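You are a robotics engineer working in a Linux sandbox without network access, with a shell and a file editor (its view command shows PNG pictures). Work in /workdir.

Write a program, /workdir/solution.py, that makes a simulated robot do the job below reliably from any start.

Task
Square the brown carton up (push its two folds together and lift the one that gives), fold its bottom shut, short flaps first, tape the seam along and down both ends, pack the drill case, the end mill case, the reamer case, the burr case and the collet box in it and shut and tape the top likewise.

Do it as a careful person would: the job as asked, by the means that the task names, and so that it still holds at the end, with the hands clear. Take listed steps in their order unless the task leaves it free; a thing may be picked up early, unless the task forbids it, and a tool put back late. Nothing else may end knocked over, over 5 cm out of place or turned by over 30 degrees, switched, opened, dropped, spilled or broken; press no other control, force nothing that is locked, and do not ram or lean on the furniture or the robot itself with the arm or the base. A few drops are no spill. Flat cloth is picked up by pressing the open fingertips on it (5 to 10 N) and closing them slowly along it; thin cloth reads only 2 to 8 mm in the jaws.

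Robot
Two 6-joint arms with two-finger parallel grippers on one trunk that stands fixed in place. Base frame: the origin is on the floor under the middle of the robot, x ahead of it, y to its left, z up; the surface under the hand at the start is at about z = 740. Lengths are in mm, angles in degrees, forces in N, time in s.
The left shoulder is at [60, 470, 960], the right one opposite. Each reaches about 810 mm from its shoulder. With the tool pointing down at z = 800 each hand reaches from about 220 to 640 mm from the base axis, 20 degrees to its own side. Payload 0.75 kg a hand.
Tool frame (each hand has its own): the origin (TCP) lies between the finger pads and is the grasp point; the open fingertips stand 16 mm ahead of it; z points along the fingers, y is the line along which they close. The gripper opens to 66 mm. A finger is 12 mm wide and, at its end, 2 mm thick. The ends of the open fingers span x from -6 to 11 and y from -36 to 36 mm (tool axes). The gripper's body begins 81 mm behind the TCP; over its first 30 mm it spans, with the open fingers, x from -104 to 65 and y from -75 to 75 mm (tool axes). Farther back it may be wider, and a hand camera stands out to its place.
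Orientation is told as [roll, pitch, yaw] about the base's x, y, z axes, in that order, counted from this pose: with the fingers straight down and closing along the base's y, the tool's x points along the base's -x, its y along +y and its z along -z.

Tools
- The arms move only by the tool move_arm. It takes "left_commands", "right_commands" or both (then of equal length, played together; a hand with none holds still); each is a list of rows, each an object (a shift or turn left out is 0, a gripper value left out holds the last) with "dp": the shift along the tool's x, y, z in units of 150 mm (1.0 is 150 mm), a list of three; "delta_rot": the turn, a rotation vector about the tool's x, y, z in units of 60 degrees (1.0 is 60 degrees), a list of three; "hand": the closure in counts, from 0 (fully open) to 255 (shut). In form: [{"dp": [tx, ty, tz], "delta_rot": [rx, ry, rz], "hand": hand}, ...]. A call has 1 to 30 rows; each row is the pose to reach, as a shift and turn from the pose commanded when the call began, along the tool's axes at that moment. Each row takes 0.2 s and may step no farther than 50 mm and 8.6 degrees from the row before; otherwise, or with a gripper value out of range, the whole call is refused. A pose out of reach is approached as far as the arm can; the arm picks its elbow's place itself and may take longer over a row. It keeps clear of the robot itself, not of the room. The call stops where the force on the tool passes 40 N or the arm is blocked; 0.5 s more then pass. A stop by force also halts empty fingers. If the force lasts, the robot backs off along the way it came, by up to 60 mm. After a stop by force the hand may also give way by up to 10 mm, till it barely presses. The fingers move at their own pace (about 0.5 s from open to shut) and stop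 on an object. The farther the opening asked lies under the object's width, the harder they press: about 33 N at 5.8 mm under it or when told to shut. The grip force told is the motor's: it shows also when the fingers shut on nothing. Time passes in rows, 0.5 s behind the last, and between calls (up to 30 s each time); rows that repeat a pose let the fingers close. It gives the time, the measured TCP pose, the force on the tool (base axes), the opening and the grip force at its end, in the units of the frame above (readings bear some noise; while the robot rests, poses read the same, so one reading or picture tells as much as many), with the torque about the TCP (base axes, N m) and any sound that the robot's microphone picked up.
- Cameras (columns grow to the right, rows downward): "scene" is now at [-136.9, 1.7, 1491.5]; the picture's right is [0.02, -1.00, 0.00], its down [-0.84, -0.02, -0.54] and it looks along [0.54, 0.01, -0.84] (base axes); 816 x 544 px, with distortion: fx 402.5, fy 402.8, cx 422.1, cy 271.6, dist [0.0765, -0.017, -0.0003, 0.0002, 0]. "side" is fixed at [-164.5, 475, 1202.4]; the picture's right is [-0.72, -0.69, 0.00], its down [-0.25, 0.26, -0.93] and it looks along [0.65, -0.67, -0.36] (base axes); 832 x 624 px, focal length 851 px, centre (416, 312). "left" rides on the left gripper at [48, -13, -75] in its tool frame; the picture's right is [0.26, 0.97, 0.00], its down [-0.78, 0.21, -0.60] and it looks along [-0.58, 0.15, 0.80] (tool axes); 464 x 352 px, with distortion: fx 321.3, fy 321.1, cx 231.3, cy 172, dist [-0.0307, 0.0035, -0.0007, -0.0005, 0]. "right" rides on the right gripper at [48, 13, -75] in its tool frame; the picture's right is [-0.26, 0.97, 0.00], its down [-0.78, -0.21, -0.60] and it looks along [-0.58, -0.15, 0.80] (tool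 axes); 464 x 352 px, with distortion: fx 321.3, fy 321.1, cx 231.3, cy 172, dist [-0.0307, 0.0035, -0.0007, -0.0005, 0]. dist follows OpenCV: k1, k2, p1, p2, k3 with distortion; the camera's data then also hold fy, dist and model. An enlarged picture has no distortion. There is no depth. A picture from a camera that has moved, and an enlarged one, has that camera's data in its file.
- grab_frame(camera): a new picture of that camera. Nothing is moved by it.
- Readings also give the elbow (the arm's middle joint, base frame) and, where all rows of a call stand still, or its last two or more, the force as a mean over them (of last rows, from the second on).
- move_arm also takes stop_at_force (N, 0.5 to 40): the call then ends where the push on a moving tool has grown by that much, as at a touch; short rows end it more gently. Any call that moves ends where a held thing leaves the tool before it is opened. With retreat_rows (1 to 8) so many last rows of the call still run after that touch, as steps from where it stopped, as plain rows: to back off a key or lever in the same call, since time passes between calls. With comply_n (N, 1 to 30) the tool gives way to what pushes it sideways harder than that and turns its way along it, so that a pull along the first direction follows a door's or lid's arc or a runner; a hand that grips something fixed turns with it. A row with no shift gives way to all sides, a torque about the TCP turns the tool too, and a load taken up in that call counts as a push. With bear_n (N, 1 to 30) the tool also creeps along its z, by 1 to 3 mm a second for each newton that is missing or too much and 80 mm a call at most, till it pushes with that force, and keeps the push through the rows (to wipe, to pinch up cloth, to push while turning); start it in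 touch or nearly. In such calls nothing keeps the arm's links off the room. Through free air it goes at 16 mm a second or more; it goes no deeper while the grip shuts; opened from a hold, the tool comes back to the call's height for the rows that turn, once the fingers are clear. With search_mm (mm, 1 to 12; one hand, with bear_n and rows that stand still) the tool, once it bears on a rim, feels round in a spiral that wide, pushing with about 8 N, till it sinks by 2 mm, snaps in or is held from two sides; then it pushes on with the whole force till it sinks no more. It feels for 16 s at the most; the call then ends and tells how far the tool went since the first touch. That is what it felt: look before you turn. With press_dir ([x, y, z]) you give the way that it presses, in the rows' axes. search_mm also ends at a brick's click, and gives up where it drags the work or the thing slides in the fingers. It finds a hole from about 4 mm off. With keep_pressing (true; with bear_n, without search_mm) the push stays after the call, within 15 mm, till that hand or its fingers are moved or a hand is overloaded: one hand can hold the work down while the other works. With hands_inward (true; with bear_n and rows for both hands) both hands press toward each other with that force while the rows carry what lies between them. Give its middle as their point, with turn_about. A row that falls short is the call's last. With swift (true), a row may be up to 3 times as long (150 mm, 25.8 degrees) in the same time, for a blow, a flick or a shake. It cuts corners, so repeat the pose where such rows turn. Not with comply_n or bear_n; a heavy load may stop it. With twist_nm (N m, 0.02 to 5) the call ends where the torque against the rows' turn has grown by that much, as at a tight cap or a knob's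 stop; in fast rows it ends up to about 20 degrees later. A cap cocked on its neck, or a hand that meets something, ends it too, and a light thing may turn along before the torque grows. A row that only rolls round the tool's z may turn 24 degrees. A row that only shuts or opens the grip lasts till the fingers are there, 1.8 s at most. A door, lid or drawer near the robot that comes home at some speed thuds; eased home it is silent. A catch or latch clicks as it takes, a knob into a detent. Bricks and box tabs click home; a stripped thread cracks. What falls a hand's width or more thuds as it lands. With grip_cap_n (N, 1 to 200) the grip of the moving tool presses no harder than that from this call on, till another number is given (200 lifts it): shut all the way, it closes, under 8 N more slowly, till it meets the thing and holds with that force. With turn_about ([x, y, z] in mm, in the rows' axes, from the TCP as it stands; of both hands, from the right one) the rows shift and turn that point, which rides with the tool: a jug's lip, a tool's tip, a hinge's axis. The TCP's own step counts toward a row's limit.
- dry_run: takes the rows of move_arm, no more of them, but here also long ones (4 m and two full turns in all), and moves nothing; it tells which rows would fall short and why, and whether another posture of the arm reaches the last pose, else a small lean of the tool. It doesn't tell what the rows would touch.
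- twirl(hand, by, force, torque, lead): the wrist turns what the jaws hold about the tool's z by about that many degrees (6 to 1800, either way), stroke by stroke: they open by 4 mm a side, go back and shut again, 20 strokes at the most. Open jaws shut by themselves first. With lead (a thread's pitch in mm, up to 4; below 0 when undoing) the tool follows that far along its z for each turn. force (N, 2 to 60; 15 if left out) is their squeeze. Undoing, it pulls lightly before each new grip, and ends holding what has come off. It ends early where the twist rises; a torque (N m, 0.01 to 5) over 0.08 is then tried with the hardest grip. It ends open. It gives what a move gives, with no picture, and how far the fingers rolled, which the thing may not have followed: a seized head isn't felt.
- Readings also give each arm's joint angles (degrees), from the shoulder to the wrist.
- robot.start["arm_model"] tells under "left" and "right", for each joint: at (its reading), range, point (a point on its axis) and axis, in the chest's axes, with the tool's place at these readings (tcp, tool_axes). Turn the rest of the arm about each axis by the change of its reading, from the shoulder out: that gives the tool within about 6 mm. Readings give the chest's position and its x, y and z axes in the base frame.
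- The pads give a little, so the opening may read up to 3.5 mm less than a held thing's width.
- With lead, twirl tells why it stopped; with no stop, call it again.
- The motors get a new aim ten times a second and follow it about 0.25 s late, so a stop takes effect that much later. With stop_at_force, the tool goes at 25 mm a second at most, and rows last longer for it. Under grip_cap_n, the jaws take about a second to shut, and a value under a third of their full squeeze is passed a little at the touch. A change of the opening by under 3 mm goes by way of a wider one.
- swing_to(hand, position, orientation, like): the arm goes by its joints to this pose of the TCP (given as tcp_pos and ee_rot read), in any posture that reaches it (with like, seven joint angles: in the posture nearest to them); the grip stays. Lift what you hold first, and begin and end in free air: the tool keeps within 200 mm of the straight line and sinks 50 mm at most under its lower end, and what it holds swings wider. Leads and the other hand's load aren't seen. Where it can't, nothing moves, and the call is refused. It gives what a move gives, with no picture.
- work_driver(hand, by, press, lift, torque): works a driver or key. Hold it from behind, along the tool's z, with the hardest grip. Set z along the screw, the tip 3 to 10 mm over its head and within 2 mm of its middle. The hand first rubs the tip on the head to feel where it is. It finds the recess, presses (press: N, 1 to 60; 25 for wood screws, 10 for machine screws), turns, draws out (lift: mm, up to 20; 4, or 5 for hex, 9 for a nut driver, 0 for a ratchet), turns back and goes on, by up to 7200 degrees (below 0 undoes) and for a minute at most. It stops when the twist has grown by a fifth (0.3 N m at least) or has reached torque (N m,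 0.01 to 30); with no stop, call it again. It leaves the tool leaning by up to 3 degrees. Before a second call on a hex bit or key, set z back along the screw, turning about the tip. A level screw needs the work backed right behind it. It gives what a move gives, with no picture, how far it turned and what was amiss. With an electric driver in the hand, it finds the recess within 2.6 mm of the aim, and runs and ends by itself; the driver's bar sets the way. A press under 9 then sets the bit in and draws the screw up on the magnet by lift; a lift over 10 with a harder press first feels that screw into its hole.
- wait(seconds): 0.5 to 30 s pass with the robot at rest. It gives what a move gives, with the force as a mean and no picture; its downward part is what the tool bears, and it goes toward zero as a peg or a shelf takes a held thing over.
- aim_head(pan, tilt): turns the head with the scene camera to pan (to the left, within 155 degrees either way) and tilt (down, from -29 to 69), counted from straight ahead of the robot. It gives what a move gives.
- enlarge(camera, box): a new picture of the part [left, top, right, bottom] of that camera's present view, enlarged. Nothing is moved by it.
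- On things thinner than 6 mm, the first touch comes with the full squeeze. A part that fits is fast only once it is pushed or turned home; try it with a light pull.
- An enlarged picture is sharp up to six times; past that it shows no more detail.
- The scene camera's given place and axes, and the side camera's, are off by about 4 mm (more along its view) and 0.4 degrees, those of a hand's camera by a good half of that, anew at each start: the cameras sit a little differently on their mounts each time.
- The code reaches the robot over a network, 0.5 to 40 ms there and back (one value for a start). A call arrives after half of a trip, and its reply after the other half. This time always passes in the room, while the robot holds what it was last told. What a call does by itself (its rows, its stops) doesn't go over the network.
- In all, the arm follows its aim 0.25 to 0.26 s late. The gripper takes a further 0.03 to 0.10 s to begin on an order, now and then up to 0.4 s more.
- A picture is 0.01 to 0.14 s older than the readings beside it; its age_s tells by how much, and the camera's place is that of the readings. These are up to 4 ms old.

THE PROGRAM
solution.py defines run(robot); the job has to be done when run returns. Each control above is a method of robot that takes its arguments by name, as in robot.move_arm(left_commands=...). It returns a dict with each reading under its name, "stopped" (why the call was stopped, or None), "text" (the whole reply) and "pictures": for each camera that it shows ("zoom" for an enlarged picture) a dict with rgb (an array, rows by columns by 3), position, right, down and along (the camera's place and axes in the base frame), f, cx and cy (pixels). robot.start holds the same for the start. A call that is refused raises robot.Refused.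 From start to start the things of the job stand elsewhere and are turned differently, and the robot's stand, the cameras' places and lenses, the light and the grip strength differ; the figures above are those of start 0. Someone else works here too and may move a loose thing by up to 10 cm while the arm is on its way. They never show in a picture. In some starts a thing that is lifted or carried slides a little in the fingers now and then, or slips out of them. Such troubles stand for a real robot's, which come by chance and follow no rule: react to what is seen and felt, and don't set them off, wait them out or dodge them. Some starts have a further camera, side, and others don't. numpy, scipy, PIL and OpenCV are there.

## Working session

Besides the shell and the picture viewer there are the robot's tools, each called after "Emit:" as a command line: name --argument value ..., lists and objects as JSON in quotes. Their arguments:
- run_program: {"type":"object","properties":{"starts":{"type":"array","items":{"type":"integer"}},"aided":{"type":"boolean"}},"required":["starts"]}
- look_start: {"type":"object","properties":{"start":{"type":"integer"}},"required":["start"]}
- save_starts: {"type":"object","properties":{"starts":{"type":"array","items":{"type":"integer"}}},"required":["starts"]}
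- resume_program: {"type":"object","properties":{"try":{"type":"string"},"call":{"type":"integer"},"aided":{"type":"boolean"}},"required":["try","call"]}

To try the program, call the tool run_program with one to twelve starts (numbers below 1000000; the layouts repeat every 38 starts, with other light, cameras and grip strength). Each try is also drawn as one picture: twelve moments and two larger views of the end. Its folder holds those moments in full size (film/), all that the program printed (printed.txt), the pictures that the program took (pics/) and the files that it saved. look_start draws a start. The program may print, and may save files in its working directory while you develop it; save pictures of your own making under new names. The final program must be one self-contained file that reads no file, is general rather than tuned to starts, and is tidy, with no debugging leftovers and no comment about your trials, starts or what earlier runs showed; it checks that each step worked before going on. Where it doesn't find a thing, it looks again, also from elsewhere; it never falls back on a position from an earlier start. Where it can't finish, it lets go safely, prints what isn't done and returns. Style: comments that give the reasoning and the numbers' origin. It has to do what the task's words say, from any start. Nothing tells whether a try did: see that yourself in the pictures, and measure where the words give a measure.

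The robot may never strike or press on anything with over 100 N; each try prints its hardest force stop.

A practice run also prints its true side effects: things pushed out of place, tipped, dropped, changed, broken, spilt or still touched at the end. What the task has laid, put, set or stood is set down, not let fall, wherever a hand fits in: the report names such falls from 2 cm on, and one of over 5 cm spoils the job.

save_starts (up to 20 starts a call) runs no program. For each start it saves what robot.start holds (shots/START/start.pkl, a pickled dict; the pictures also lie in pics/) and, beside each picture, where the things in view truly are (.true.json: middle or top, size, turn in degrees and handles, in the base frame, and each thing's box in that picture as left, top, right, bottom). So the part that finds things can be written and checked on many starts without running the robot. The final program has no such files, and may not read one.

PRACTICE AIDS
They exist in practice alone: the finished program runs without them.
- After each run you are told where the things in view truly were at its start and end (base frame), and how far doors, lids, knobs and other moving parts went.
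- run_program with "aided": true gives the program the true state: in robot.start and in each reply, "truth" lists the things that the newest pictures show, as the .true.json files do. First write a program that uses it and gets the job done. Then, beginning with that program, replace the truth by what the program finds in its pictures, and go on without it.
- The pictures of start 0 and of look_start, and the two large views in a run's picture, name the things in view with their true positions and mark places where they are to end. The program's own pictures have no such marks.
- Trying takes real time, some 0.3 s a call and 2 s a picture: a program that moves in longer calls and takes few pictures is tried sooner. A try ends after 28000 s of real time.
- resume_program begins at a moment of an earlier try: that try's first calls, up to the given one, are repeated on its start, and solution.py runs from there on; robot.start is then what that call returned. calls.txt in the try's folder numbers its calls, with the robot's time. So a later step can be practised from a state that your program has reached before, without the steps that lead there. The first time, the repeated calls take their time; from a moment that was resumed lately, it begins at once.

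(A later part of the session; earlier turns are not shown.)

```bash
cd /workdir; ls; ls dev src; wc -l src/*.py; cat src/f_plan.py
```

```text
bak
dev
pics
runs
shots
solution.py
src
start0
view
dev:
__pycache__
build.py
col.py
crop.py
ds.py
ed.py
ev.py
ev2.py
fake.py
harness.py
hv.py
job.py
kin.py
l.sh
last.py
lib.py
m.sh
n.sh
ortho.py
p.py
plan.py
q.py
q.sh
r.sh
sc.sh
sheet.py
simc.py
simc1.txt
simc2.txt
simc3.txt
simc4.txt
sol.py
t1.py
t10.py
t11.py
t12.py
t2.py
t20.py
t21.py
t22.py
t23.py
t24.py
t25.py
t26.py
t27.py
t28.py
t29.py
t3.py
t30.py
t31.py
t32.py
t33.py
t34.py
t35.py
t36.py
t37.py
t38.py
t4.py
t40.py
t41.py
t42.py
t43.py
t44.py
t45.py
t46.py
t47.py
t48.py
t49.py
t5.py
t50.py
t51.py
t52.py
t53.py
t54.py
t55.py
t56.py
t57.py
t57.txt
t58.py
t59.py
t6.py
t60.py
t61.py
t62.py
t63.py
t64.py
t65.py
t66.py
t66.txt
t7.py
t8.py
t9.py
te.py
tg.py
tg2.py
tg3.py
tgr.py
tt.py
tv.py
vis.py
x1.py
x2.py
x3.py
x4.py
zeros.pkl

src:
a_model.py
b_arms.py
c_vision.py
d_eyes.py
e_paths.py
f_plan.py
g_job.py
   236 src/a_model.py
   281 src/b_arms.py
   565 src/c_vision.py
   113 src/d_eyes.py
   312 src/e_paths.py
   242 src/f_plan.py
   785 src/g_job.py
  2534 total


# ---------------------------------------------------------------------------------------------
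# Planning

def gun_boxes(place):
    return [Box(placed(vec(*middle), place, GUN_HEIGHT), rot(Z, place[2]), vec(*size) / 2)
            for middle, size in GUN_SHAPE]


def carrying(hand, start, end, points, obstacles):
    """Joint angles that carry points, given in the tool's axes, directly and as low as gives them
    20 mm of room; shoulder and elbow bend away from the even glide for that."""
    def score(route):
        passed = [carried(points, chain(hand, a + k * (b - a))[0])
                  for a, b in zip([start] + route, route) for k in (0.5, 1)][:-1]
        return min(20, *(clearance(load, obstacles) for load in passed)) - 0.04 * np.mean(passed, (0, 1))[2]

    ways = np.linspace(start, end, 5)[1:-1]
    return max(([q + k * vec(0, shoulder, elbow, 0, 0, 0) for q, k in zip(ways, (1, 1, 0.6))] + [end]
                for shoulder in range(0, -25, -4) for elbow in range(-6, 25, 6)), key=score)


def layer(height):
    """An obstacle that stands for all that lies on the table, up to a height."""
    return Box(vec(0, 0, TABLE), np.eye(3), vec(2000, 2000, height))


def flat_sweep(places):
    """Points that the flat carton passes when it is dragged through places."""
    return np.vstack([placed(FLAT, a + k * (b - a)) for a, b in zip(places, places[1:])
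                      for k in np.linspace(0, 1, 2 + int(np.abs(b - a) @ (1, 1, 3) / 30))])


def stirred(start, via, end):
    """Places that turn the flat carton at `via`. Two fingertips have too little grip to turn it
    on the spot; while it slides in small circles, the table hardly resists 15 degrees a round."""
    count = 12 * int(np.ceil(abs(end[2] - start[2]) / 15))
    circles = [vec(*via[:2], start[2] + (end[2] - start[2]) * k / count) + 18 * heading(30 * k)
               for k in range(count)]
    return [start, *circles, end]


def plan_drag(start, obstacles):
    """Places that take the flat carton to where it is squared, with its left fold to the left.
    It is turned where there is room, and kept to the right as far as the gun lets the right
    hand work there, since that leaves more of the table to the cases."""
    start, best = vec(*start[:2], wrap(start[2] + 90) - 90), (-np.inf, None)
    for end in (vec(x, y, -90) for y in range(-250, -124, 25) for x in (400, 380, 420, 440)):
        worth = min(25, clearance(hand_points(beside_folds(end, 0)[1], 0), obstacles))
        worth -= 0.04 * (end[1] + 250) + 0.03 * abs(end[0] - 400)
        for share in (0.5, 1, 0) if worth + 25 > best[0] else ():
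            via = (start + share * (end - start))[:2]
            places = [start, vec(*via, start[2]), vec(*via, -90), end]
            score = worth + min(25, clearance(flat_sweep(places), obstacles))
            best = max(best, (score, places), key=lambda option: option[0])
    return best[1]


def best_drawing(options, outline, obstacles):
    """Of (hand, point, way), the hand and path with the most room for it and for the outline of
    what it draws, or None. As a last resort, this may take the arm close to its limits."""
    best = -4, None
    for hand, point, way in options:
        room = min(12, clearance(outline + way, obstacles))
        for lean, roll in ((lean, roll) for lean in (20, 30, 38, 44, 48, 52) for roll in (0, 90, -90)):
            path = drawing(hand, point, way, lean, roll)
            score = min(room, *(ease(hand, pose, 0, obstacles, 0.3) for pose in path)) - lean / 20
            best = max(best, (score, (hand, path)), key=lambda option: option[0])
    return best[1]


def drawing_gun(place, obstacles):
    """A gun that stands on edge is drawn across by its roll and falls flat, on its plate if there
    is room. One that lies flat is drawn nearer by its handle, or else by its roll."""
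    frame = gun_frame(place)
    roll, outline = carried(GUN_PARTS[1][0], frame).mean(0), carried(GUN_POINTS, frame)
    if abs(place[3]) == 90:
        options = [(RIGHT, roll + 55 * Z, side * 60 * frame.R[:, 2]) for side in (-1, 1)]
        return best_drawing(options, outline, obstacles)
    for point in (carried(vec(-110, -17.5, 0), frame) + 12 * Z, roll + 26 * Z):
        ways = [80 * heading(azimuth(SHOULDER[RIGHT] - point) + turn) for turn in (0, -30, 30, -60, 60)]
        if plan := best_drawing([(RIGHT, point, way) for way in ways], outline, obstacles):
            return plan
    return None


def hanging_gun(place, obstacles):
    """For a gun that lies flat: from over its handle's end down to it, and up till it hangs;
    or None."""
    def path(turn, lean, share):
        pose = by_handle_end(place, lean, turn)
        way = share * 200 * heading(place[2]) + (1 - share) * 150 * unit((SHOULDER[RIGHT] - pose.p) * (1, 1, 0))
        return [shifted(pose, 70 * Z), pose, shifted(pose, 45 * Z), shifted(pose, 320 * Z + way)]

    def room(poses):
        return min(margin(RIGHT, poses, postures(RIGHT, poses[0])[0][0]),
                   *(ease(RIGHT, pose, 50, obstacles) for pose in poses), 12)

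    best = max((path(turn, lean, share) for turn in (0, 12, -12) for lean in (0, 15, -15, 30, -30, 45, -45)
                for share in (0.7, 0.35, 0)), key=room)
    return best if room(best) > -4 else None


def traffic(drag, gun):
    """Points that the carton, the gun or a hand will pass near the table."""
    lying = lying_middle(vec(*drag[-1][:2], 0, 0)) + 75 * Y
    cartons = [FOLDING._replace(height=UPRIGHT), PACKING]
    pairs = [squaring(drag[-1], angle) for angle in (0, 40, 90)]
    pairs += [standing_up(lying, 90, 0, gap=gap) for gap in (0, 25)]
    pairs += [turning_over(carton.rim - DEPTH / 2 * Z, carton.yaw, 0, gap=gap)
              for carton in cartons for gap in (0, 25)]
    points = [hand_points(pose, 60) for pair in pairs for pose in pair]
    points += [flat_sweep(stirred(drag[0], drag[1], drag[-1])), hand_points(on_gun(gun), 60)]
    points += [placed(GUN_POINTS, gun, GUN_HEIGHT)]
    points += [placed(lattice((-105, 105), (-80, 80), (0, 0)), vec(*cartons[0][:3]) * k
                      + vec(*cartons[1][:3]) * (1 - k)) for k in (0, 0.5, 1)]
    return np.vstack(points)


class Layout:
    """The cases on the table: how to hold them, and where to put them out of the way. Each
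    choice is rated by its least room (mm), up to what is ample."""
    AMPLE = 12
    FINGER = 14                             # what an open finger takes up beside a case
    SIDES = {LEFT: range(400, -60, -15), RIGHT: range(-760, -400, 15)}

    def __init__(self, table, fixed, passing, cases):
        self.table, self.fixed, self.cases = table, fixed, cases
        self.room = {name: table.room(passing[passing[:, 2] < TABLE + size[2] + 15])
                     for name, (_, size) in CASES.items()}
        self.carton = []                    # its boxes as it is now
        self.carry = 100                    # how high a case is lifted to pass over the rest
        self.parked = set()

    def others(self, name, beside=0):
        return [case_box(other, place, beside) for other, place in self.cases.items() if other != name]

    def obstacles(self, name):
        return self.fixed + self.carton + self.others(name)

    def aside(self, name, place):
        return self.room[name][self.table.cells(footprint(name, place))].min() - 12

    def apart(self, name, place):
        return min(clearance(footprint(name, place, self.FINGER), self.obstacles(name)),
                   clearance(footprint(name, place), self.others(name, self.FINGER)))

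    def packable(self, name, place):
        return self.packing(name, place, PACKING)[0] - 4        # the carton is set down within 4 mm

    def in_the_way(self, name):
        return self.aside(name, self.cases[name]) < -3

    def to_move(self):
        """The cases in the carton's way, and once those that would be hard to pack; leftmost first."""
        return [name for name, place in sorted(self.cases.items(), key=lambda item: -item[1][1])
                if self.in_the_way(name) or name not in self.parked and self.packable(name, place) < 0]

    def lookouts(self, name):
        """Hands and poses whose cameras look steeply down on a case past the carton: far, then near."""
        point, obstacles = vec(*self.cases[name][:2], TABLE), self.obstacles(name) + [layer(50)]

        def score(option):
            camera = carried(CAMERA, option[1])
            free = clearance(np.linspace(point, camera, 20), self.carton)
            return min(4 * ease(*option, 66, obstacles), free) + 40 * unit(camera - point)[2]

        turns = [(hand, leaning(heading(azimuth(point - SHOULDER[hand]) + turn), lean, roll)) for hand in HANDS
                 for turn in (0, -45, 45) for lean in (0, 15, 30, 45) for roll in range(0, 360, 30)]
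        best = [max(((hand, Pose(point - R @ (CAMERA + distance * SIGHT), R)) for hand, R in turns), key=score)
                for distance in (310, 240)]
        return [option for option in best if ease(*option, 66, obstacles) > 0]

    def hold_room(self, name, place, hand, grasp, obstacles, height):
        """From the top of the lift down to where the fingers feel for the table."""
        low, raised, top = lifting(hand, on_table(name, grasp, place), height)
        feeling = shifted(low, (TABLE - tip_of(low)[2]) * Z)
        room, opening, load = self.AMPLE, CASES[name][1][1] + 16, load_points(name, grasp)
        for point in (*np.linspace(feeling.p, raised.p, 3), *np.linspace(top.p, raised.p, height // 35, False)):
            pose = Pose(point, low.R)
            if room > -10:
                room = min(room, ease(hand, pose, opening, obstacles), clearance(carried(load, pose), obstacles))
        return room

    def packing(self, name, place, carton):
        """The room, hand and grasp that are best for taking a case from a place into the carton."""
        obstacles = carton_boxes(carton) + self.fixed + self.others(name)
        return max(((self.hold_room(name, place, hand, grasp, obstacles, 190), hand, grasp)
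                    for hand in HANDS for grasp in grasps(name, packing=True)), key=lambda option: option[0])

    def holds(self, name, place, hand, options):
        """Those grasps that serve at a place, the roomiest and plainest first."""
        obstacles = self.obstacles(name)
        rooms = {grasp: self.hold_room(name, place, hand, grasp, obstacles, self.carry) for grasp in options}
        return sorted((grasp for grasp in options if rooms[grasp] > -4),
                      key=lambda grasp: np.abs(grasp[1:]) @ (0.1, 0.5, 0.1) - rooms[grasp])

    def best_place(self, name, hand, options, xs, ys, tests):
        best, move = 0, None
        for place in (vec(x, y, yaw) for yaw in (90, 0, 135, 45) for x in xs for y in ys):
            room = self.AMPLE - 4
            for test in tests:
                room = room if room <= best else min(room, test(name, place))
            for turned in (place, place + (0, 0, 180)) if room > best else ():
                for grasp in self.holds(name, turned, hand, options)[:1]:
                    best, move = room, (hand, grasp, turned)
        return move

    def all_holds(self, name):
        holds = {hand: self.holds(name, self.cases[name], hand, grasps(name, packing=False))[:8] for hand in HANDS}
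        return {hand: options for hand, options in holds.items() if options}

    def parking(self, name):
        """The hand, grasp and place for moving a case, or None. Each hand fills its own side from
        the far corner on. Failing that, a case that is in the way goes where it will have to be
        moved again: within the other hand's reach, or to wait for room near the carton."""
        holds = self.all_holds(name)
        sides = [(hand, range(590, 240, -15), self.SIDES[hand]) for hand in holds]
        searches = [(*side, (self.aside, self.apart, self.packable)) for side in sides]
        if len(holds) == 1:
            searches.append((*holds, range(400, 480, 15), (0, -15, 15, -30, 30), (self.apart,)))
        if self.in_the_way(name):
            searches += [(*side, (self.aside, self.apart)) for side in sides]
        moves = (self.best_place(name, hand, holds[hand], *where) for hand, *where in searches)
        return next(filter(None, moves), None)

    def drawing_near(self, name):
        """For a case that no grasp reaches. Drawn by its nearer end, it also swings into line."""
        size, options = CASES[name][1], []
        ends = placed(np.array([(k * (size[0] / 2 - 12), 0, size[2]) for k in (-1, 1)]), self.cases[name])
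        for turn, hand in ((turn, hand) for turn in (0, -25, 25, -50, 50) for hand in HANDS):
            point = min(ends, key=lambda end: np.linalg.norm(end - SHOULDER[hand]))
            options.append((hand, point, 65 * heading(azimuth(SHOULDER[hand] - point) + turn)))
        return best_drawing(options, footprint(name, self.cases[name]), self.obstacles(name))

    def toppling(self, name):
        """For a case that stands on its narrow side: drawn across by its top, it falls flat."""
        place = self.cases[name]
        point = vec(*place[:2], TABLE + CASES[name][1][1])
        return best_drawing([(hand, point, 35 * heading(place[2] + turn)) for hand in HANDS for turn in (90, -90)],
                            footprint(name, place), self.obstacles(name))
```

```bash
cd /workdir; grep -n "def " src/g_job.py; cat dev/simc.py; cat dev/sc.sh
```

```text
6:def moved(before, after, limit=12):
14:    def __init__(self, robot):
28:    def find(self, name, near, view):
33:    def look_at_case(self, name, near=vec(460, 80, 0), width=800):
36:    def look_from_above(self, name):
46:    def locate(self, name):
53:    def look_at_gun(self, near, width=550, rolls=(0,)):
56:    def look_for(self, find, guess, height):
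60:    def look_at_flat(self):
64:    def look_at_lying(self):
68:    def look(self, **expected):
72:    def approach(self, look, route, jaws):
84:    def survey(self):
101:    def aim_at(self, name, hand, grasp, height):
126:    def pick(self, name, hand, grasp, height):
148:    def check_held(self, name, hand):
152:    def carry(self, name, hand, grasp, pose):
159:    def lower(self, hand, path, leeway=15):
170:    def let_go(self, hand, path, opening):
176:    def set_down(self, path):
182:    def draw(self, hand, path):
191:    def draw_case(self, name, plan):
199:    def lay_flat(self, name):
209:    def improve(self, names):
225:    def clear_table(self):
236:    def is_packed(self, name):
242:    def pack(self, name):
266:    def centre(self, name, hand, path):
283:    def drag_flat(self):
288:        def places(start):
303:    def place_flat(self):
311:    def start_fold(self, place, height):
327:        def push(*steps):
338:    def square_up(self):
359:    def stand_up(self):
363:        def route(lying):
389:    def fold_short_flaps(self):
414:    def fold_long_flaps(self):
418:        def first(carton):
421:        def route(carton):
444:    def round_gun(self):
449:    def take_handle(self, pose):
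458:    def leave_handle(self):
465:    def lay_gun_back(self, up):
479:    def restore_gun(self):
494:    def fetch_gun(self):
504:    def carry_gun(self, pose):
511:    def roller(self):
517:    def roll(self, *way, step=6):
520:    def look_at_grip(self):
528:    def steady_carton(self):
537:    def roll_up(self):
568:    def roll_down(self):
592:    def cut_tape(self):
598:    def tape(self):
615:    def return_gun(self):
625:    def check_tape(self):
638:    def seal(self, place):
655:    def turn_over(self):
659:        def route(carton):
678:    def leave(self, middle, yaw):
687:    def spread_long_flaps(self):
692:        def route(carton):
706:    def set_straight(self, goal):
713:        def route(carton):
731:    def withdraw(self):
753:    def attempt(self, words, step, *arguments):
771:    def steps(self):
780:def run(robot):
"""offline kinematic run of the case handling"""
from tv import *
import re,io,contextlib,traceback
from multiprocessing import Pool
DECK=PLATE._replace(half=PLATE.half+10)
class W: pass
def run1(a):
    run,seed=a; rng=np.random.default_rng(seed); t0=time.process_time()
    job=pickle.load(open(f'../runs/{run}/ck0.pkl','rb'))[2]; L0=job.layout; m=job.motion
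    for k,v in dict(grip=None,taped=False,held=None,sunk=NONE,upset=set(),carton=None).items(): setattr(job,k,v)
    for arm in m.arms.values(): arm.guessed=False; arm.load=(0.0,NONE)
    behind=L0.table.behind(); fixed=[DECK]+gun_boxes(job.gun)+behind
    L=job.layout=Layout(L0.table,fixed,traffic(plan_drag(job.flat,fixed),job.gun),{k:vec(*v[:3],0) for k,v in L0.cases.items()})
    true={k:v.copy() for k,v in L.cases.items()}; w=W(); w.held={}; w.packed=set(); w.worst={}; w.log=[]
    w.carton=[Box(vec(*job.flat[:2],740),rot(Z,job.flat[2]),vec(175,123,10))]
    w.target=list(CASES)[rng.integers(5)] if seed else None; w.cur=None; m.reading=dict(m.reading)
    def note(k,v,ctx):
        if v<w.worst.get(k,(99,))[0]: w.worst[k]=(v,ctx)
    def send(rows,jaws=None,**o):
        ctx=(w.cur or '')[:4]+':'+'>'.join(f.name+str(f.lineno) for f in traceback.extract_stack() if f.filename.endswith('sol.py') and f.name not in('attempt','follow','move'))[-34:]
        for h,rs in rows.items():
            arm=m.arms[h]; op=m.opening(h)
            if jaws and h in jaws and jaws[h]>op: op=min(66,jaws[h])
            for q,push in rs:
                arm.sent=arm.command(q,push); p=chain(h,q)[0]
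                c=clearance(carried(BODY,arm.sent),[PLATE]); note('plate',c,ctx); note('reach',postures(h,p)[1]-12,ctx)
                pts=hand_points(p,op); oth=[case_box(n,v) for n,v in true.items() if n!=w.cur and n not in w.packed]
                note('hand-case',clearance(pts,oth),ctx); note('hand-carton',clearance(pts,w.carton),ctx); note('hand-fixed',clearance(pts,gun_boxes(job.gun)+behind),ctx)
                if h in w.held:
                    n,P,R=w.held[h]; s=CASES[n][1]; cp=carried(P+lattice((-s[0]/2,s[0]/2),(-s[1]/2,s[1]/2),(0,s[2]))@R.T,p)
                    note('case-case',clearance(cp,oth),ctx); note('case-carton',clearance(cp,w.carton),ctx); note('case-fixed',clearance(cp,[PLATE]+gun_boxes(job.gun)+behind),ctx)
            low=hand_points(p,op)[:,2].min()
            if low<TABLE: q=nearest_posture(h,shifted(p,(TABLE-low)*Z),q)[0]
            m.reading[h+'_joint angles']=np.insert(q-arm.zero,2,0)
            if jaws and h in jaws:
                op=min(66,jaws[h])
                if h in w.held and op>CASES[w.held[h][0]][1][1]:
                    n,P,R=w.held.pop(h); c=carried(P,p); true[n]=vec(*c[:2],azimuth((p.R@R)[:,0]),0)
                    if job.carton and np.hypot(*(c-job.carton.rim)[:2])<70: w.packed.add(n)
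                    w.log.append(f'{n[0]}{h[0].upper()}>'+('box' if n in w.packed else '%d,%d'%tuple(c[:2])))
                elif op==0 and w.cur and np.hypot(*(tip_of(p)-true[w.cur][:3])[:2])<35 and tip_of(p)[2]<775:
                    v=true[w.cur]; w.held[h]=(w.cur,p.R.T@(vec(*v[:2],TABLE)-p.p),p.R.T@rot(Z,v[2]))
                m.reading[h+'_gripper_width']=CASES[w.held[h][0]][1][1] if h in w.held else op
    m.send=send
    def act(name,**k):
        h=k['hand']; m.reading[h+'_joint angles']=np.insert(m.arms[h].q-m.arms[h].zero,2,0)
    m.act=act
    see=lambda n,*a,**k: true[n]+rng.normal(0,1,4)*(2,2,1,0)
    job.find=see; job.look_at_case=see; job.eyes.view=job.eyes.hand_view=lambda *a:None
    job.is_packed=lambda n:n in w.packed; job.centre=lambda *a:None; job.look=lambda **k:job.carton
    def aim(n,*a):
        w.cur=n; Job.aim_at(job,n,*a)
        if n==w.target and (job.carton or rng.random()<.6):
            w.target=None
            for _ in range(200):
                v=true[n]+np.r_[rng.uniform(70,100)*heading(rng.uniform(0,360))[:2],rng.uniform(-15,15),0]; f=footprint(n,v)
                if L.table.table[L.table.cells(f)].all() and f[:,0].min()>205 and clearance(f+5*Z,[case_box(k,x) for k,x in true.items() if k!=n and k not in w.packed]+w.carton+gun_boxes(job.gun))>12 and not(job.carton and np.abs((vec(*v[:2],0)-job.carton.rim)@rot(Z,job.carton.yaw))[:2].max()<100):
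                    true[n]=v; w.log.append(f'MOVED {n[0]} %d,%d,%d'%tuple(v[:3])); break
    job.aim_at=aim
    def drawc(n,plan):
        w.cur=n
        if plan:
            job.draw(*plan); d=tip_of(plan[1][3])-tip_of(plan[1][2]); true[n]=true[n]+np.r_[0.9*d,0]; w.log.append(f'DRAW {n[0]}{plan[0][0]}'); job.locate(n)
        return bool(plan)
    job.draw_case=drawc
    out=io.StringIO()
    with contextlib.redirect_stdout(out):
        try:
            ok=job.attempt('room',job.clear_table)
            if ok:
                job.carton=PACKING._replace(x=PACKING.x+rng.normal(0,3),y=rng.normal(0,4),yaw=92+rng.normal(0,1.5)); w.carton=carton_boxes(job.carton); w.log.append('|')
                ok=all(job.attempt(n,job.pack,n) for n in CASES)
        except Exception: ok=False; print(traceback.format_exc()[-400:])
    tr=[l for l in dict.fromkeys(out.getvalue().splitlines()) if '(0 mm)' not in l]
    bad=' '.join(f'{k}={v[0]:.0f}@{v[1]}' for k,v in w.worst.items() if v[0]<(3 if k=='plate' else 0))
    return f"{'ok  ' if ok else 'FAIL'} {run} {seed} {time.process_time()-t0:.0f}s {' '.join(w.log)}"+(f'\n      BAD {bad}' if bad else '')+''.join('\n      '+l for l in tr)
def runs():
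    R={}
    for f in sorted(glob.glob('../runs/*/ck0.pkl')): R[int(re.search(r'start(\d+)',f).group(1))%38]=f.split('/')[2]
    return R
if __name__=='__main__':
    seeds=[int(s) for s in sys.argv[1:] if s.isdigit()]; names=[s for s in sys.argv[1:] if not s.isdigit()]
    jobs=[(r,s) for s in seeds for r in names] if names else [(r,s and s*100+k) for s in seeds for k,r in sorted(runs().items())]
    for r in Pool(2).imap(run1,jobs): print(r,flush=True)
f=$1; grep -c ^ok $f; grep -c ^FAIL $f; grep -A3 ^FAIL $f | grep -v "^ok" | cut -c1-200; grep -E "^      [^B]" $f | sed -E 's/[-0-9.]+//g' | sort | uniq -c; grep -o "[a-z-]*=-\?[0-9]*@[a-z ]\{0,4\}:[^ ]*" $f | sed -E 's/@[a-z ]*:?/ /' | python3 -c "
import sys,collections
d=collections.defaultdict(list)
for l in sys.stdin:
    a=l.split(); k,v=a[0].split('='); d[k,' '.join(a[1:])[-24:]].append(int(v))
for k,v in sorted(d.items()): print(k,sorted(v))"; grep -c DRAW $f
```

```bash
cd /workdir; sed -n 1,310p src/g_job.py; sed -n 728,790p src/g_job.py
```

```text
# ---------------------------------------------------------------------------------------------
# The job

def moved(before, after, limit=12):
    """Whether two sightings (x, y, yaw, ...) differ by more than sightings do."""
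    return np.hypot(*np.subtract(after[:2], before[:2])) > limit or abs(wrap(after[2] - before[2])) > 8


class Job:
    """Each step begins with a look and ends with a check, so that it can be tried again."""

    def __init__(self, robot):
        self.motion = Motion(robot)
        self.eyes = Eyes(self.motion)
        self.layout = self.flat = self.drag = self.lying = self.carton = self.gun = None
        self.heights = cycle((7.5, 9, 6.5))     # of the fingertip on the right fold, attempt by attempt
        self.grip = None                    # how the right hand holds the gun
        self.taped = False                  # a strip is laid, and has yet to be checked
        self.held = None                    # the case in a hand, the hand, and the path it came by
        self.sunk = NONE                    # how far under its plan that hand found the table
        self.upset = set()                  # cases that may not lie label up any more
        self.at_first = {}                  # how much of a case's colour the carton showed without it

    # Looking

    def find(self, name, near, view):
        """A case that a hand has lost or missed may lie on any side, and then look like the gun's handle."""
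        gun = [placed(solid, self.gun, GUN_HEIGHT) for solid, _ in GUN_PARTS]
        return find_case(view, name, vec(*near[:2], TABLE), (0, 90, 180) if name in self.upset else (0,), gun)

    def look_at_case(self, name, near=vec(460, 80, 0), width=800):
        return self.eyes.search(name, partial(self.find, name, near), vec(*near[:2], TABLE), width)

    def look_from_above(self, name):
        """The carton may hide a case from the head, but not from a hand that looks past it."""
        for hand, pose in self.layout.lookouts(name):
            self.motion.travel({hand: postures(hand, pose)[0][0]}, {hand: 66})
            seen = self.find(name, self.layout.cases[name], self.eyes.hand_view(hand))
            self.motion.rest(hand)
            if seen is not None:
                return seen
        return None

    def locate(self, name):
        """Look for a case where it was, from above, and all over the table."""
        place = self.layout.cases[name]
        seen = self.find(name, place, self.eyes.view(vec(*place[:2], TABLE), 450))
        seen = self.look_from_above(name) if seen is None else seen
        self.layout.cases[name] = self.look_at_case(name, place) if seen is None else seen

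    def look_at_gun(self, near, width=550, rolls=(0,)):
        return self.eyes.search('tape gun', partial(find_gun, rolls=rolls), vec(*near[:2], GUN_HEIGHT), width)

    def look_for(self, find, guess, height):
        return self.eyes.search('carton', lambda view: find(view, self.eyes.card(view), guess),
                                vec(*guess[:2], height), 560)

    def look_at_flat(self):
        self.flat = self.look_for(find_flat_again, self.flat, TABLE)
        return self.flat

    def look_at_lying(self):
        self.lying = self.look_for(find_lying, self.lying, TABLE + SHORT / 2)
        return self.lying

    def look(self, **expected):
        self.carton = self.look_for(find_standing, self.carton._replace(**expected), self.carton.height - 40)
        return self.carton

    def approach(self, look, route, jaws):
        """Bring the hands to the start of a route over a thing. It may have been moved meanwhile,
        so look again from there; the first, unhindered look counts if the two agree."""
        found = look()
        for _ in range(3):
            self.motion.begin(route(found), jaws)
            if not moved(found, look()):
                return found
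            self.motion.rest(*HANDS)
            found = look()
        raise Trouble('the work does not stay in its place')

    def survey(self):
        motion, eyes = self.motion, self.eyes
        motion.glide({hand: [motion.folded(hand), REST[hand]] for hand in HANDS})
        eyes.calibrate()
        self.flat = eyes.search('flat carton', find_flat, vec(420, -270, TABLE), 800)
        self.gun = self.look_at_gun(vec(480, -570), 750)
        cases = {name: self.look_at_case(name) for name in CASES}
        table = eyes.map_table([placed(block(size * Z / 2, size), cases[name]) for name, (_, size) in CASES.items()]
                               + [placed(block(*part), self.gun, GUN_HEIGHT) for part in GUN_SHAPE]
                               + [placed(SHEET, self.flat)])
        deck = PLATE._replace(half=PLATE.half + 10)     # the robot keeps its own distance from it
        fixed = [deck] + gun_boxes(self.gun) + table.behind()
        self.drag = plan_drag(self.flat, fixed)
        self.layout = Layout(table, fixed, traffic(self.drag, self.gun), cases)

    # The cases

    def aim_at(self, name, hand, grasp, height):
        """Bring the open hand over a case; its camera has the last look, from a little behind."""
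        motion, cases, opening = self.motion, self.layout.cases, CASES[name][1][1] + 16
        place, obstacles = cases[name], self.layout.obstacles(name)
        pose = on_table(name, grasp, place)
        _, raised, top = lifting(hand, pose, height)
        hovers = [shifted(lifting(hand, pose, up)[-1], -back * heading(place[2] + grasp.turn))
                  for up, back in ((80, 45), (100, 25), (80, 10), (60, 0))]
        hover = max(hovers, key=lambda option: min(12, *(
            ease(hand, passed, opening, obstacles) for passed in blend(top, option, 6) + blend(option, raised, 3))))
        motion.travel({hand: postures(hand, top)[0][0]}, {hand: opening})
        motion.move(hand, hover)
        motion.trim(hand)
        seen = self.find(name, place, self.eyes.hand_view(hand))
        if seen is None:
            motion.move(hand, top)
            motion.rest(hand)
            self.locate(name)
            seen = cases[name]
            motion.travel({hand: postures(hand, top)[0][0]})
        turn = wrap(seen[2] - place[2], 360 / len(grasps(name, packing=True)))
        cases[name] = vec(*seen[:2], place[2] + turn, seen[3])
        if moved(place, cases[name], 20):
            raise Trouble(f'the {name} has been moved')

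    def pick(self, name, hand, grasp, height):
        """Take a case and lift it. The cases are so low that the fingers first feel for the table."""
        motion = self.motion
        self.aim_at(name, hand, grasp, height)
        path = lifting(hand, on_table(name, grasp, self.layout.cases[name]), height)
        motion.move(hand, path[1])
        motion.settle(hand)
        upset, self.upset = self.upset, self.upset | {name}
        gap = hand_points(path[0], motion.opening(hand))[:, 2].min() - TABLE
        motion.move(hand, shifted(path[0], -gap * Z), shifted(path[0], -(gap + 3) * Z)._replace(push=-3 * Z), step=10)
        self.sunk = (path[0].p[2] - gap - motion.pose(hand).p[2]) * Z
        if self.sunk[2] < -13:
            raise Trouble(f'the fingers came down on something, not beside the {name}')
        path = [shifted(pose, -self.sunk) for pose in path]
        motion.move(hand, path[0])
        motion.grip({hand: 0}, grip_cap_n=200)
        self.check_held(name, hand)
        self.held = name, hand, path
        motion.move(hand, *path[1:], step=20)
        self.check_held(name, hand)
        self.upset = upset

    def check_held(self, name, hand):
        if not -6 < self.motion.opening(hand) - CASES[name][1][1] < 5:
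            raise Trouble(f'the {name} is not squarely in the jaws ({self.motion.opening(hand)} mm)')

    def carry(self, name, hand, grasp, pose):
        """Take a case over the other things, but no higher, in case it slips."""
        motion, layout = self.motion, self.layout
        obstacles = [layer(layout.carry - 40)] + layout.obstacles(name)
        motion.glide({hand: carrying(hand, motion.arms[hand].q, postures(hand, pose)[0][0],
                                     np.vstack([BODY, load_points(name, grasp)]), obstacles)})

    def lower(self, hand, path, leeway=15):
        """From the first pose of a path, go on till what is held bears on what is under it, which
        may be `leeway` before the path's end."""
        motion = self.motion
        motion.trim(hand)
        motion.move(hand, *path[1:-1], step=15)
        motion.settle(hand)
        motion.move(hand, path[-1]._replace(push=-1.5 * Z), step=6)
        if motion.lag(hand)[2] < -leeway:
            raise Trouble(f'the {hand} hand is caught on something above its place')

    def let_go(self, hand, path, opening):
        self.motion.grip({hand: self.motion.opening(hand) + opening + 1})
        self.held = None
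        self.motion.move(hand, *path[-2::-1], step=20)
        self.motion.rest(hand)

    def set_down(self, path):
        """Put the held case on the table. It may have slid by the 30 mm that the fingers cover."""
        hand = self.held[1]
        self.lower(hand, path, 35)
        self.let_go(hand, path, 16)

    def draw(self, hand, path):
        """Move a thing under the fingertips."""
        motion = self.motion
        motion.travel({hand: postures(hand, path[0])[0][0]}, {hand: 0})
        motion.move(hand, path[1], step=15)
        motion.settle(hand)
        motion.move(hand, *path[2:], step=8)
        motion.rest(hand)

    def draw_case(self, name, plan):
        """Tells whether there was a way to."""
        if plan:
            self.upset.add(name)
            self.draw(*plan)
            self.locate(name)
        return bool(plan)

    def lay_flat(self, name):
        """Find a case, and tip it over if it stands on a narrow side."""
        layout, (_, width, height) = self.layout, CASES[name][1]
        self.locate(name)
        for _ in range(3):
            if layout.cases[name][3] != 90 or abs(width - height) < 5:
                return
            self.draw_case(name, layout.toppling(name))
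        raise Trouble(f'the {name} stands on its edge')

    def improve(self, names):
        """Put the first of these cases that allows it in a better place, or else draw one nearer."""
        layout = self.layout
        for name in names:
            if move := layout.parking(name):
                hand, grasp, place = move
                self.pick(name, hand, grasp, layout.carry)
                path = lifting(hand, shifted(on_table(name, grasp, place), -self.sunk), layout.carry)[::-1]
                self.carry(name, hand, grasp, path[0])
                self.set_down(path)
                layout.cases[name] = np.append(place, 0)
                layout.parked.add(name)
                self.locate(name)
                return True
        return any(not layout.all_holds(name) and self.draw_case(name, layout.drawing_near(name)) for name in names)

    def clear_table(self):
        layout = self.layout
        layout.carton = [Box(vec(*self.flat[:2], TABLE), rot(Z, self.flat[2]), vec(175, 123, 12))]
        for name in CASES:
            self.lay_flat(name)
        for _ in range(3 * len(CASES)):
            if not self.improve(layout.to_move()):
                break
        for name in filter(layout.in_the_way, CASES):
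            raise Trouble(f'there is no room to move the {name} out of the way')

    def is_packed(self, name):
        """Whether more of a case's colour shows in the carton than at first; the thinnest adds 500 mm2."""
        view = self.eyes.view(self.carton.rim, 400)
        area = colour_inside(view, self.carton, name).sum() / view.scale(self.carton.rim) ** 2
        return area > self.at_first.setdefault(name, area) + 150

    def pack(self, name):
        carton, layout = self.look(), self.layout
        layout.carton, layout.carry = carton_boxes(carton), 190
        if not self.is_packed(name):        # it may have slipped from the fingers over the carton
            self.lay_flat(name)
            for _ in range(3):
                if layout.packing(name, layout.cases[name], carton)[0] > 0 or not self.improve([name]):
                    break
            room, hand, grasp = layout.packing(name, layout.cases[name], carton)
            if room < -6:
                raise Trouble(f'the {name} cannot be taken from where it lies')
            self.pick(name, hand, grasp, 190)
            carton = self.carton if moved(carton, self.look()) else carton
            path = [shifted(in_carton(name, grasp, carton, *how), -self.sunk)
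                    for how in ((175, 0), (60, 0.8), (30, 1), (0, 1))]
            self.carry(name, hand, grasp, path[0])
            self.lower(hand, path)
            self.let_go(hand, path, 8)
            if not self.is_packed(name):
                raise Trouble(f'the {name} does not show in the carton')
            if SLOTS[name].rest + CASES[name][1][2] > 60:
                self.centre(name, hand, path)
        del layout.cases[name]

    def centre(self, name, hand, path):
        """The short flaps' ends pass a case that stands this high by only 5 mm a side. So it is
        taken again where the hand left it, if need be, and set over; by a little less than it is
        off, since part of that was the joints' friction."""
        motion, carton = self.motion, self.look()
        off = off_middle(self.eyes.view(carton.rim, 400), carton, name)
        if 3 < abs(off) < 10:
            better = [shifted(pose, -0.75 * off * carton.along) for pose in path]
            motion.travel({hand: postures(hand, path[0])[0][0]}, {hand: 66})
            self.lower(hand, path)
            motion.grip({hand: 0}, grip_cap_n=200)
            motion.move(hand, shifted(path[-1], 8 * Z), shifted(better[-1], 8 * Z),
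                        better[-1]._replace(push=-1.5 * Z), step=3)
            self.let_go(hand, better, 8)

    # The carton

    def drag_flat(self):
        """Drag the flat carton under the open right fingertips, pressed on with 6 N. It follows
        only 60 % of their turn, so a large one is overdone, and made before it goes on its way."""
        motion, via, end = self.motion, self.drag[1], self.drag[-1]

        def places(start):
            start = vec(*start[:2], wrap(start[2] + 90) - 90)
            turn = end[2] - start[2]
            overdone = vec(*via[:2], start[2] + np.clip(1.4 * turn, -70, 70))
            return stirred(start, via, end if abs(turn) < 16 else overdone)

        way = places(self.approach(self.look_at_flat, lambda start: {
            RIGHT: [pressing_flat(start, 70)] + [pressing_flat(place) for place in places(start)]}, {RIGHT: 66}))
        motion.move(RIGHT, pressing_flat(way[0], 15))
        motion.settle(RIGHT)
        motion.move(RIGHT, *(pressing_flat(place, push=6) for place in way), step=8, turn=2)
        motion.move(RIGHT, pressing_flat(way[-1]), pressing_flat(way[-1], 70))
        motion.rest(RIGHT)
        self.flat = self.eyes.search('flat carton', find_flat, vec(*way[-1][:2], TABLE), 600)

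    def place_flat(self):
        self.look_at_flat()
        for _ in range(6):
            if not moved(self.drag[-1], self.flat, 20):
                return
            self.drag_flat()
        raise Trouble('the flat carton does not follow the fingers')


    # The whole

    def withdraw(self):
        """After a trouble: lay what is held back where it came from, and take the hands away."""
        motion = self.motion
        if motion.opening(RIGHT) < 10:
            self.grip = None
        if not self.grip:
            motion.arms[RIGHT].load = 0.0, NONE
        if self.held:
            self.upset.add(self.held[0])
            self.held = self.held if motion.opening(self.held[1]) > 10 else None
        for hand in (RIGHT, LEFT):
            loaded = hand == RIGHT and self.grip or self.held and hand == self.held[1]
            if not loaded and 4 < motion.opening(hand) < 50:
                motion.pinch({hand: motion.opening(hand) + 15}, 200)
            motion.back_out(hand)
        if self.grip:
            self.return_gun()
        if self.held:
            _, hand, path = self.held
            motion.travel({hand: postures(hand, path[-1])[0][0]})
            self.set_down(path[::-1])

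    def attempt(self, words, step, *arguments):
        """Try a step up to six times; tells whether it worked."""
        for _ in range(6):
            try:
                step(*arguments)
                return True
            except Trouble as trouble:
                print(f'Trying to {words}: {trouble}.')
            for _ in range(3):
                try:
                    self.withdraw()
                    break
                except Trouble as trouble:
                    print(f'Withdrawing: {trouble}.')
            else:
                break
        return False

    def steps(self):
        return [('look over the table', self.survey), ('make room', self.clear_table),
                ('square the carton up', self.square_up),
                ('stand it bottom up', self.stand_up), ('fold and tape its bottom', self.seal, FOLDING),
                ('turn it over', self.turn_over), ('spread its flaps', self.spread_long_flaps),
                *((f'pack the {name}', self.pack, name) for name in CASES),
                ('fold and tape its top', self.seal, CLOSING)]


def run(robot):
    job = Job(robot)
    steps = job.steps()
    while steps and job.attempt(*steps[0]):
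        del steps[0]
    print('Not done: ' + '; '.join(step[0] for step in steps) + '.' if steps else 'The carton is packed and sealed.')
```

```bash
cd /workdir; cat runs/127_start189/printed.txt; tail -30 runs/127_start189/calls.txt | cut -c1-200; cat runs/127_start200/printed.txt; tail -40 runs/127_start200/calls.txt | cut -c1-200; ls runs/127_start200 runs/127_start189; ls runs/127_start200/pics | tail -20
```

```text
Trying to pack the drill case: the left hand cannot reach [615. 133. 756.].
Trying to pack the drill case: the left hand cannot reach [615. 133. 756.].
Trying to pack the drill case: the left hand cannot reach [614. 133. 755.].
Trying to pack the drill case: the left hand cannot reach [615. 134. 755.].
Trying to pack the drill case: the left hand cannot reach [615. 133. 756.].
Trying to pack the drill case: the left hand cannot reach [615. 133. 756.].
Not done: pack the drill case; pack the end mill case; pack the reamer case; pack the burr case; pack the collet box; fold and tape its top.
451 926.1 s enlarge
452 927.0 s enlarge
453 927.1 s enlarge
454 931.8 s move_arm
455 933.1 s move_arm
456 933.1 s enlarge
457 934.8 s move_arm
458 935.5 s move_arm
459 936.5 s move_arm
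460 940.2 s move_arm
461 940.3 s enlarge
462 941.1 s enlarge
463 941.3 s enlarge
464 945.9 s move_arm
465 947.2 s move_arm
466 947.3 s enlarge
467 948.9 s move_arm
468 949.6 s move_arm
469 950.6 s move_arm
470 954.3 s move_arm
471 954.4 s enlarge
472 955.2 s enlarge
473 955.3 s enlarge
474 959.8 s move_arm
475 961.1 s move_arm
476 961.2 s enlarge
477 962.8 s move_arm
478 963.5 s move_arm
479 964.5 s move_arm
480 968.2 s move_arm
Trying to make room: the reamer case is not squarely in the jaws (0.0 mm).
Trying to make room: there is no room to move the reamer case out of the way.
Trying to make room: there is no room to move the reamer case out of the way.
Trying to make room: there is no room to move the reamer case out of the way.
Trying to make room: there is no room to move the reamer case out of the way.
Trying to make room: there is no room to move the reamer case out of the way.
Not done: make room; square the carton up; stand it bottom up; fold and tape its bottom; turn it over; spread its flaps; pack the drill case; pack the end mill case; pack the reamer case; pack the burr case; pack the collet box; fold and tape its top.
141 295.8 s enlarge
142 296.1 s enlarge
143 296.5 s enlarge
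144 297.6 s enlarge
145 298.1 s enlarge
146 302.7 s move_arm
147 303.8 s move_arm
148 305.8 s move_arm
149 307.1 s move_arm
150 307.2 s enlarge
151 307.6 s enlarge
152 308.0 s enlarge
153 309.4 s enlarge
154 309.9 s enlarge
155 314.0 s move_arm
156 316.0 s move_arm
157 317.1 s move_arm
158 317.2 s enlarge
159 317.6 s enlarge
160 318.0 s enlarge
161 318.9 s enlarge
162 319.4 s enlarge
163 323.0 s move_arm
164 324.9 s move_arm
165 326.1 s move_arm
166 326.1 s enlarge
167 326.6 s enlarge
168 327.1 s enlarge
169 328.2 s enlarge
170 328.6 s enlarge
171 332.8 s move_arm
172 334.7 s move_arm
173 335.9 s move_arm
174 335.9 s enlarge
175 336.2 s enlarge
176 336.7 s enlarge
177 337.6 s enlarge
178 338.0 s enlarge
179 341.6 s move_arm
180 342.5 s move_arm
runs/127_start189:
calls.txt
film
film.png
pics
printed.txt
solution.py

runs/127_start200:
calls.txt
film
film.png
pics
printed.txt
solution.py
198_zoom.json
198_zoom.png
199_zoom.json
199_zoom.png
200_zoom.json
200_zoom.png
201_zoom.json
201_zoom.png
202_zoom.json
202_zoom.png
207_zoom.json
207_zoom.png
208_zoom.json
208_zoom.png
209_zoom.json
209_zoom.png
210_zoom.json
210_zoom.png
211_zoom.json
211_zoom.png
```

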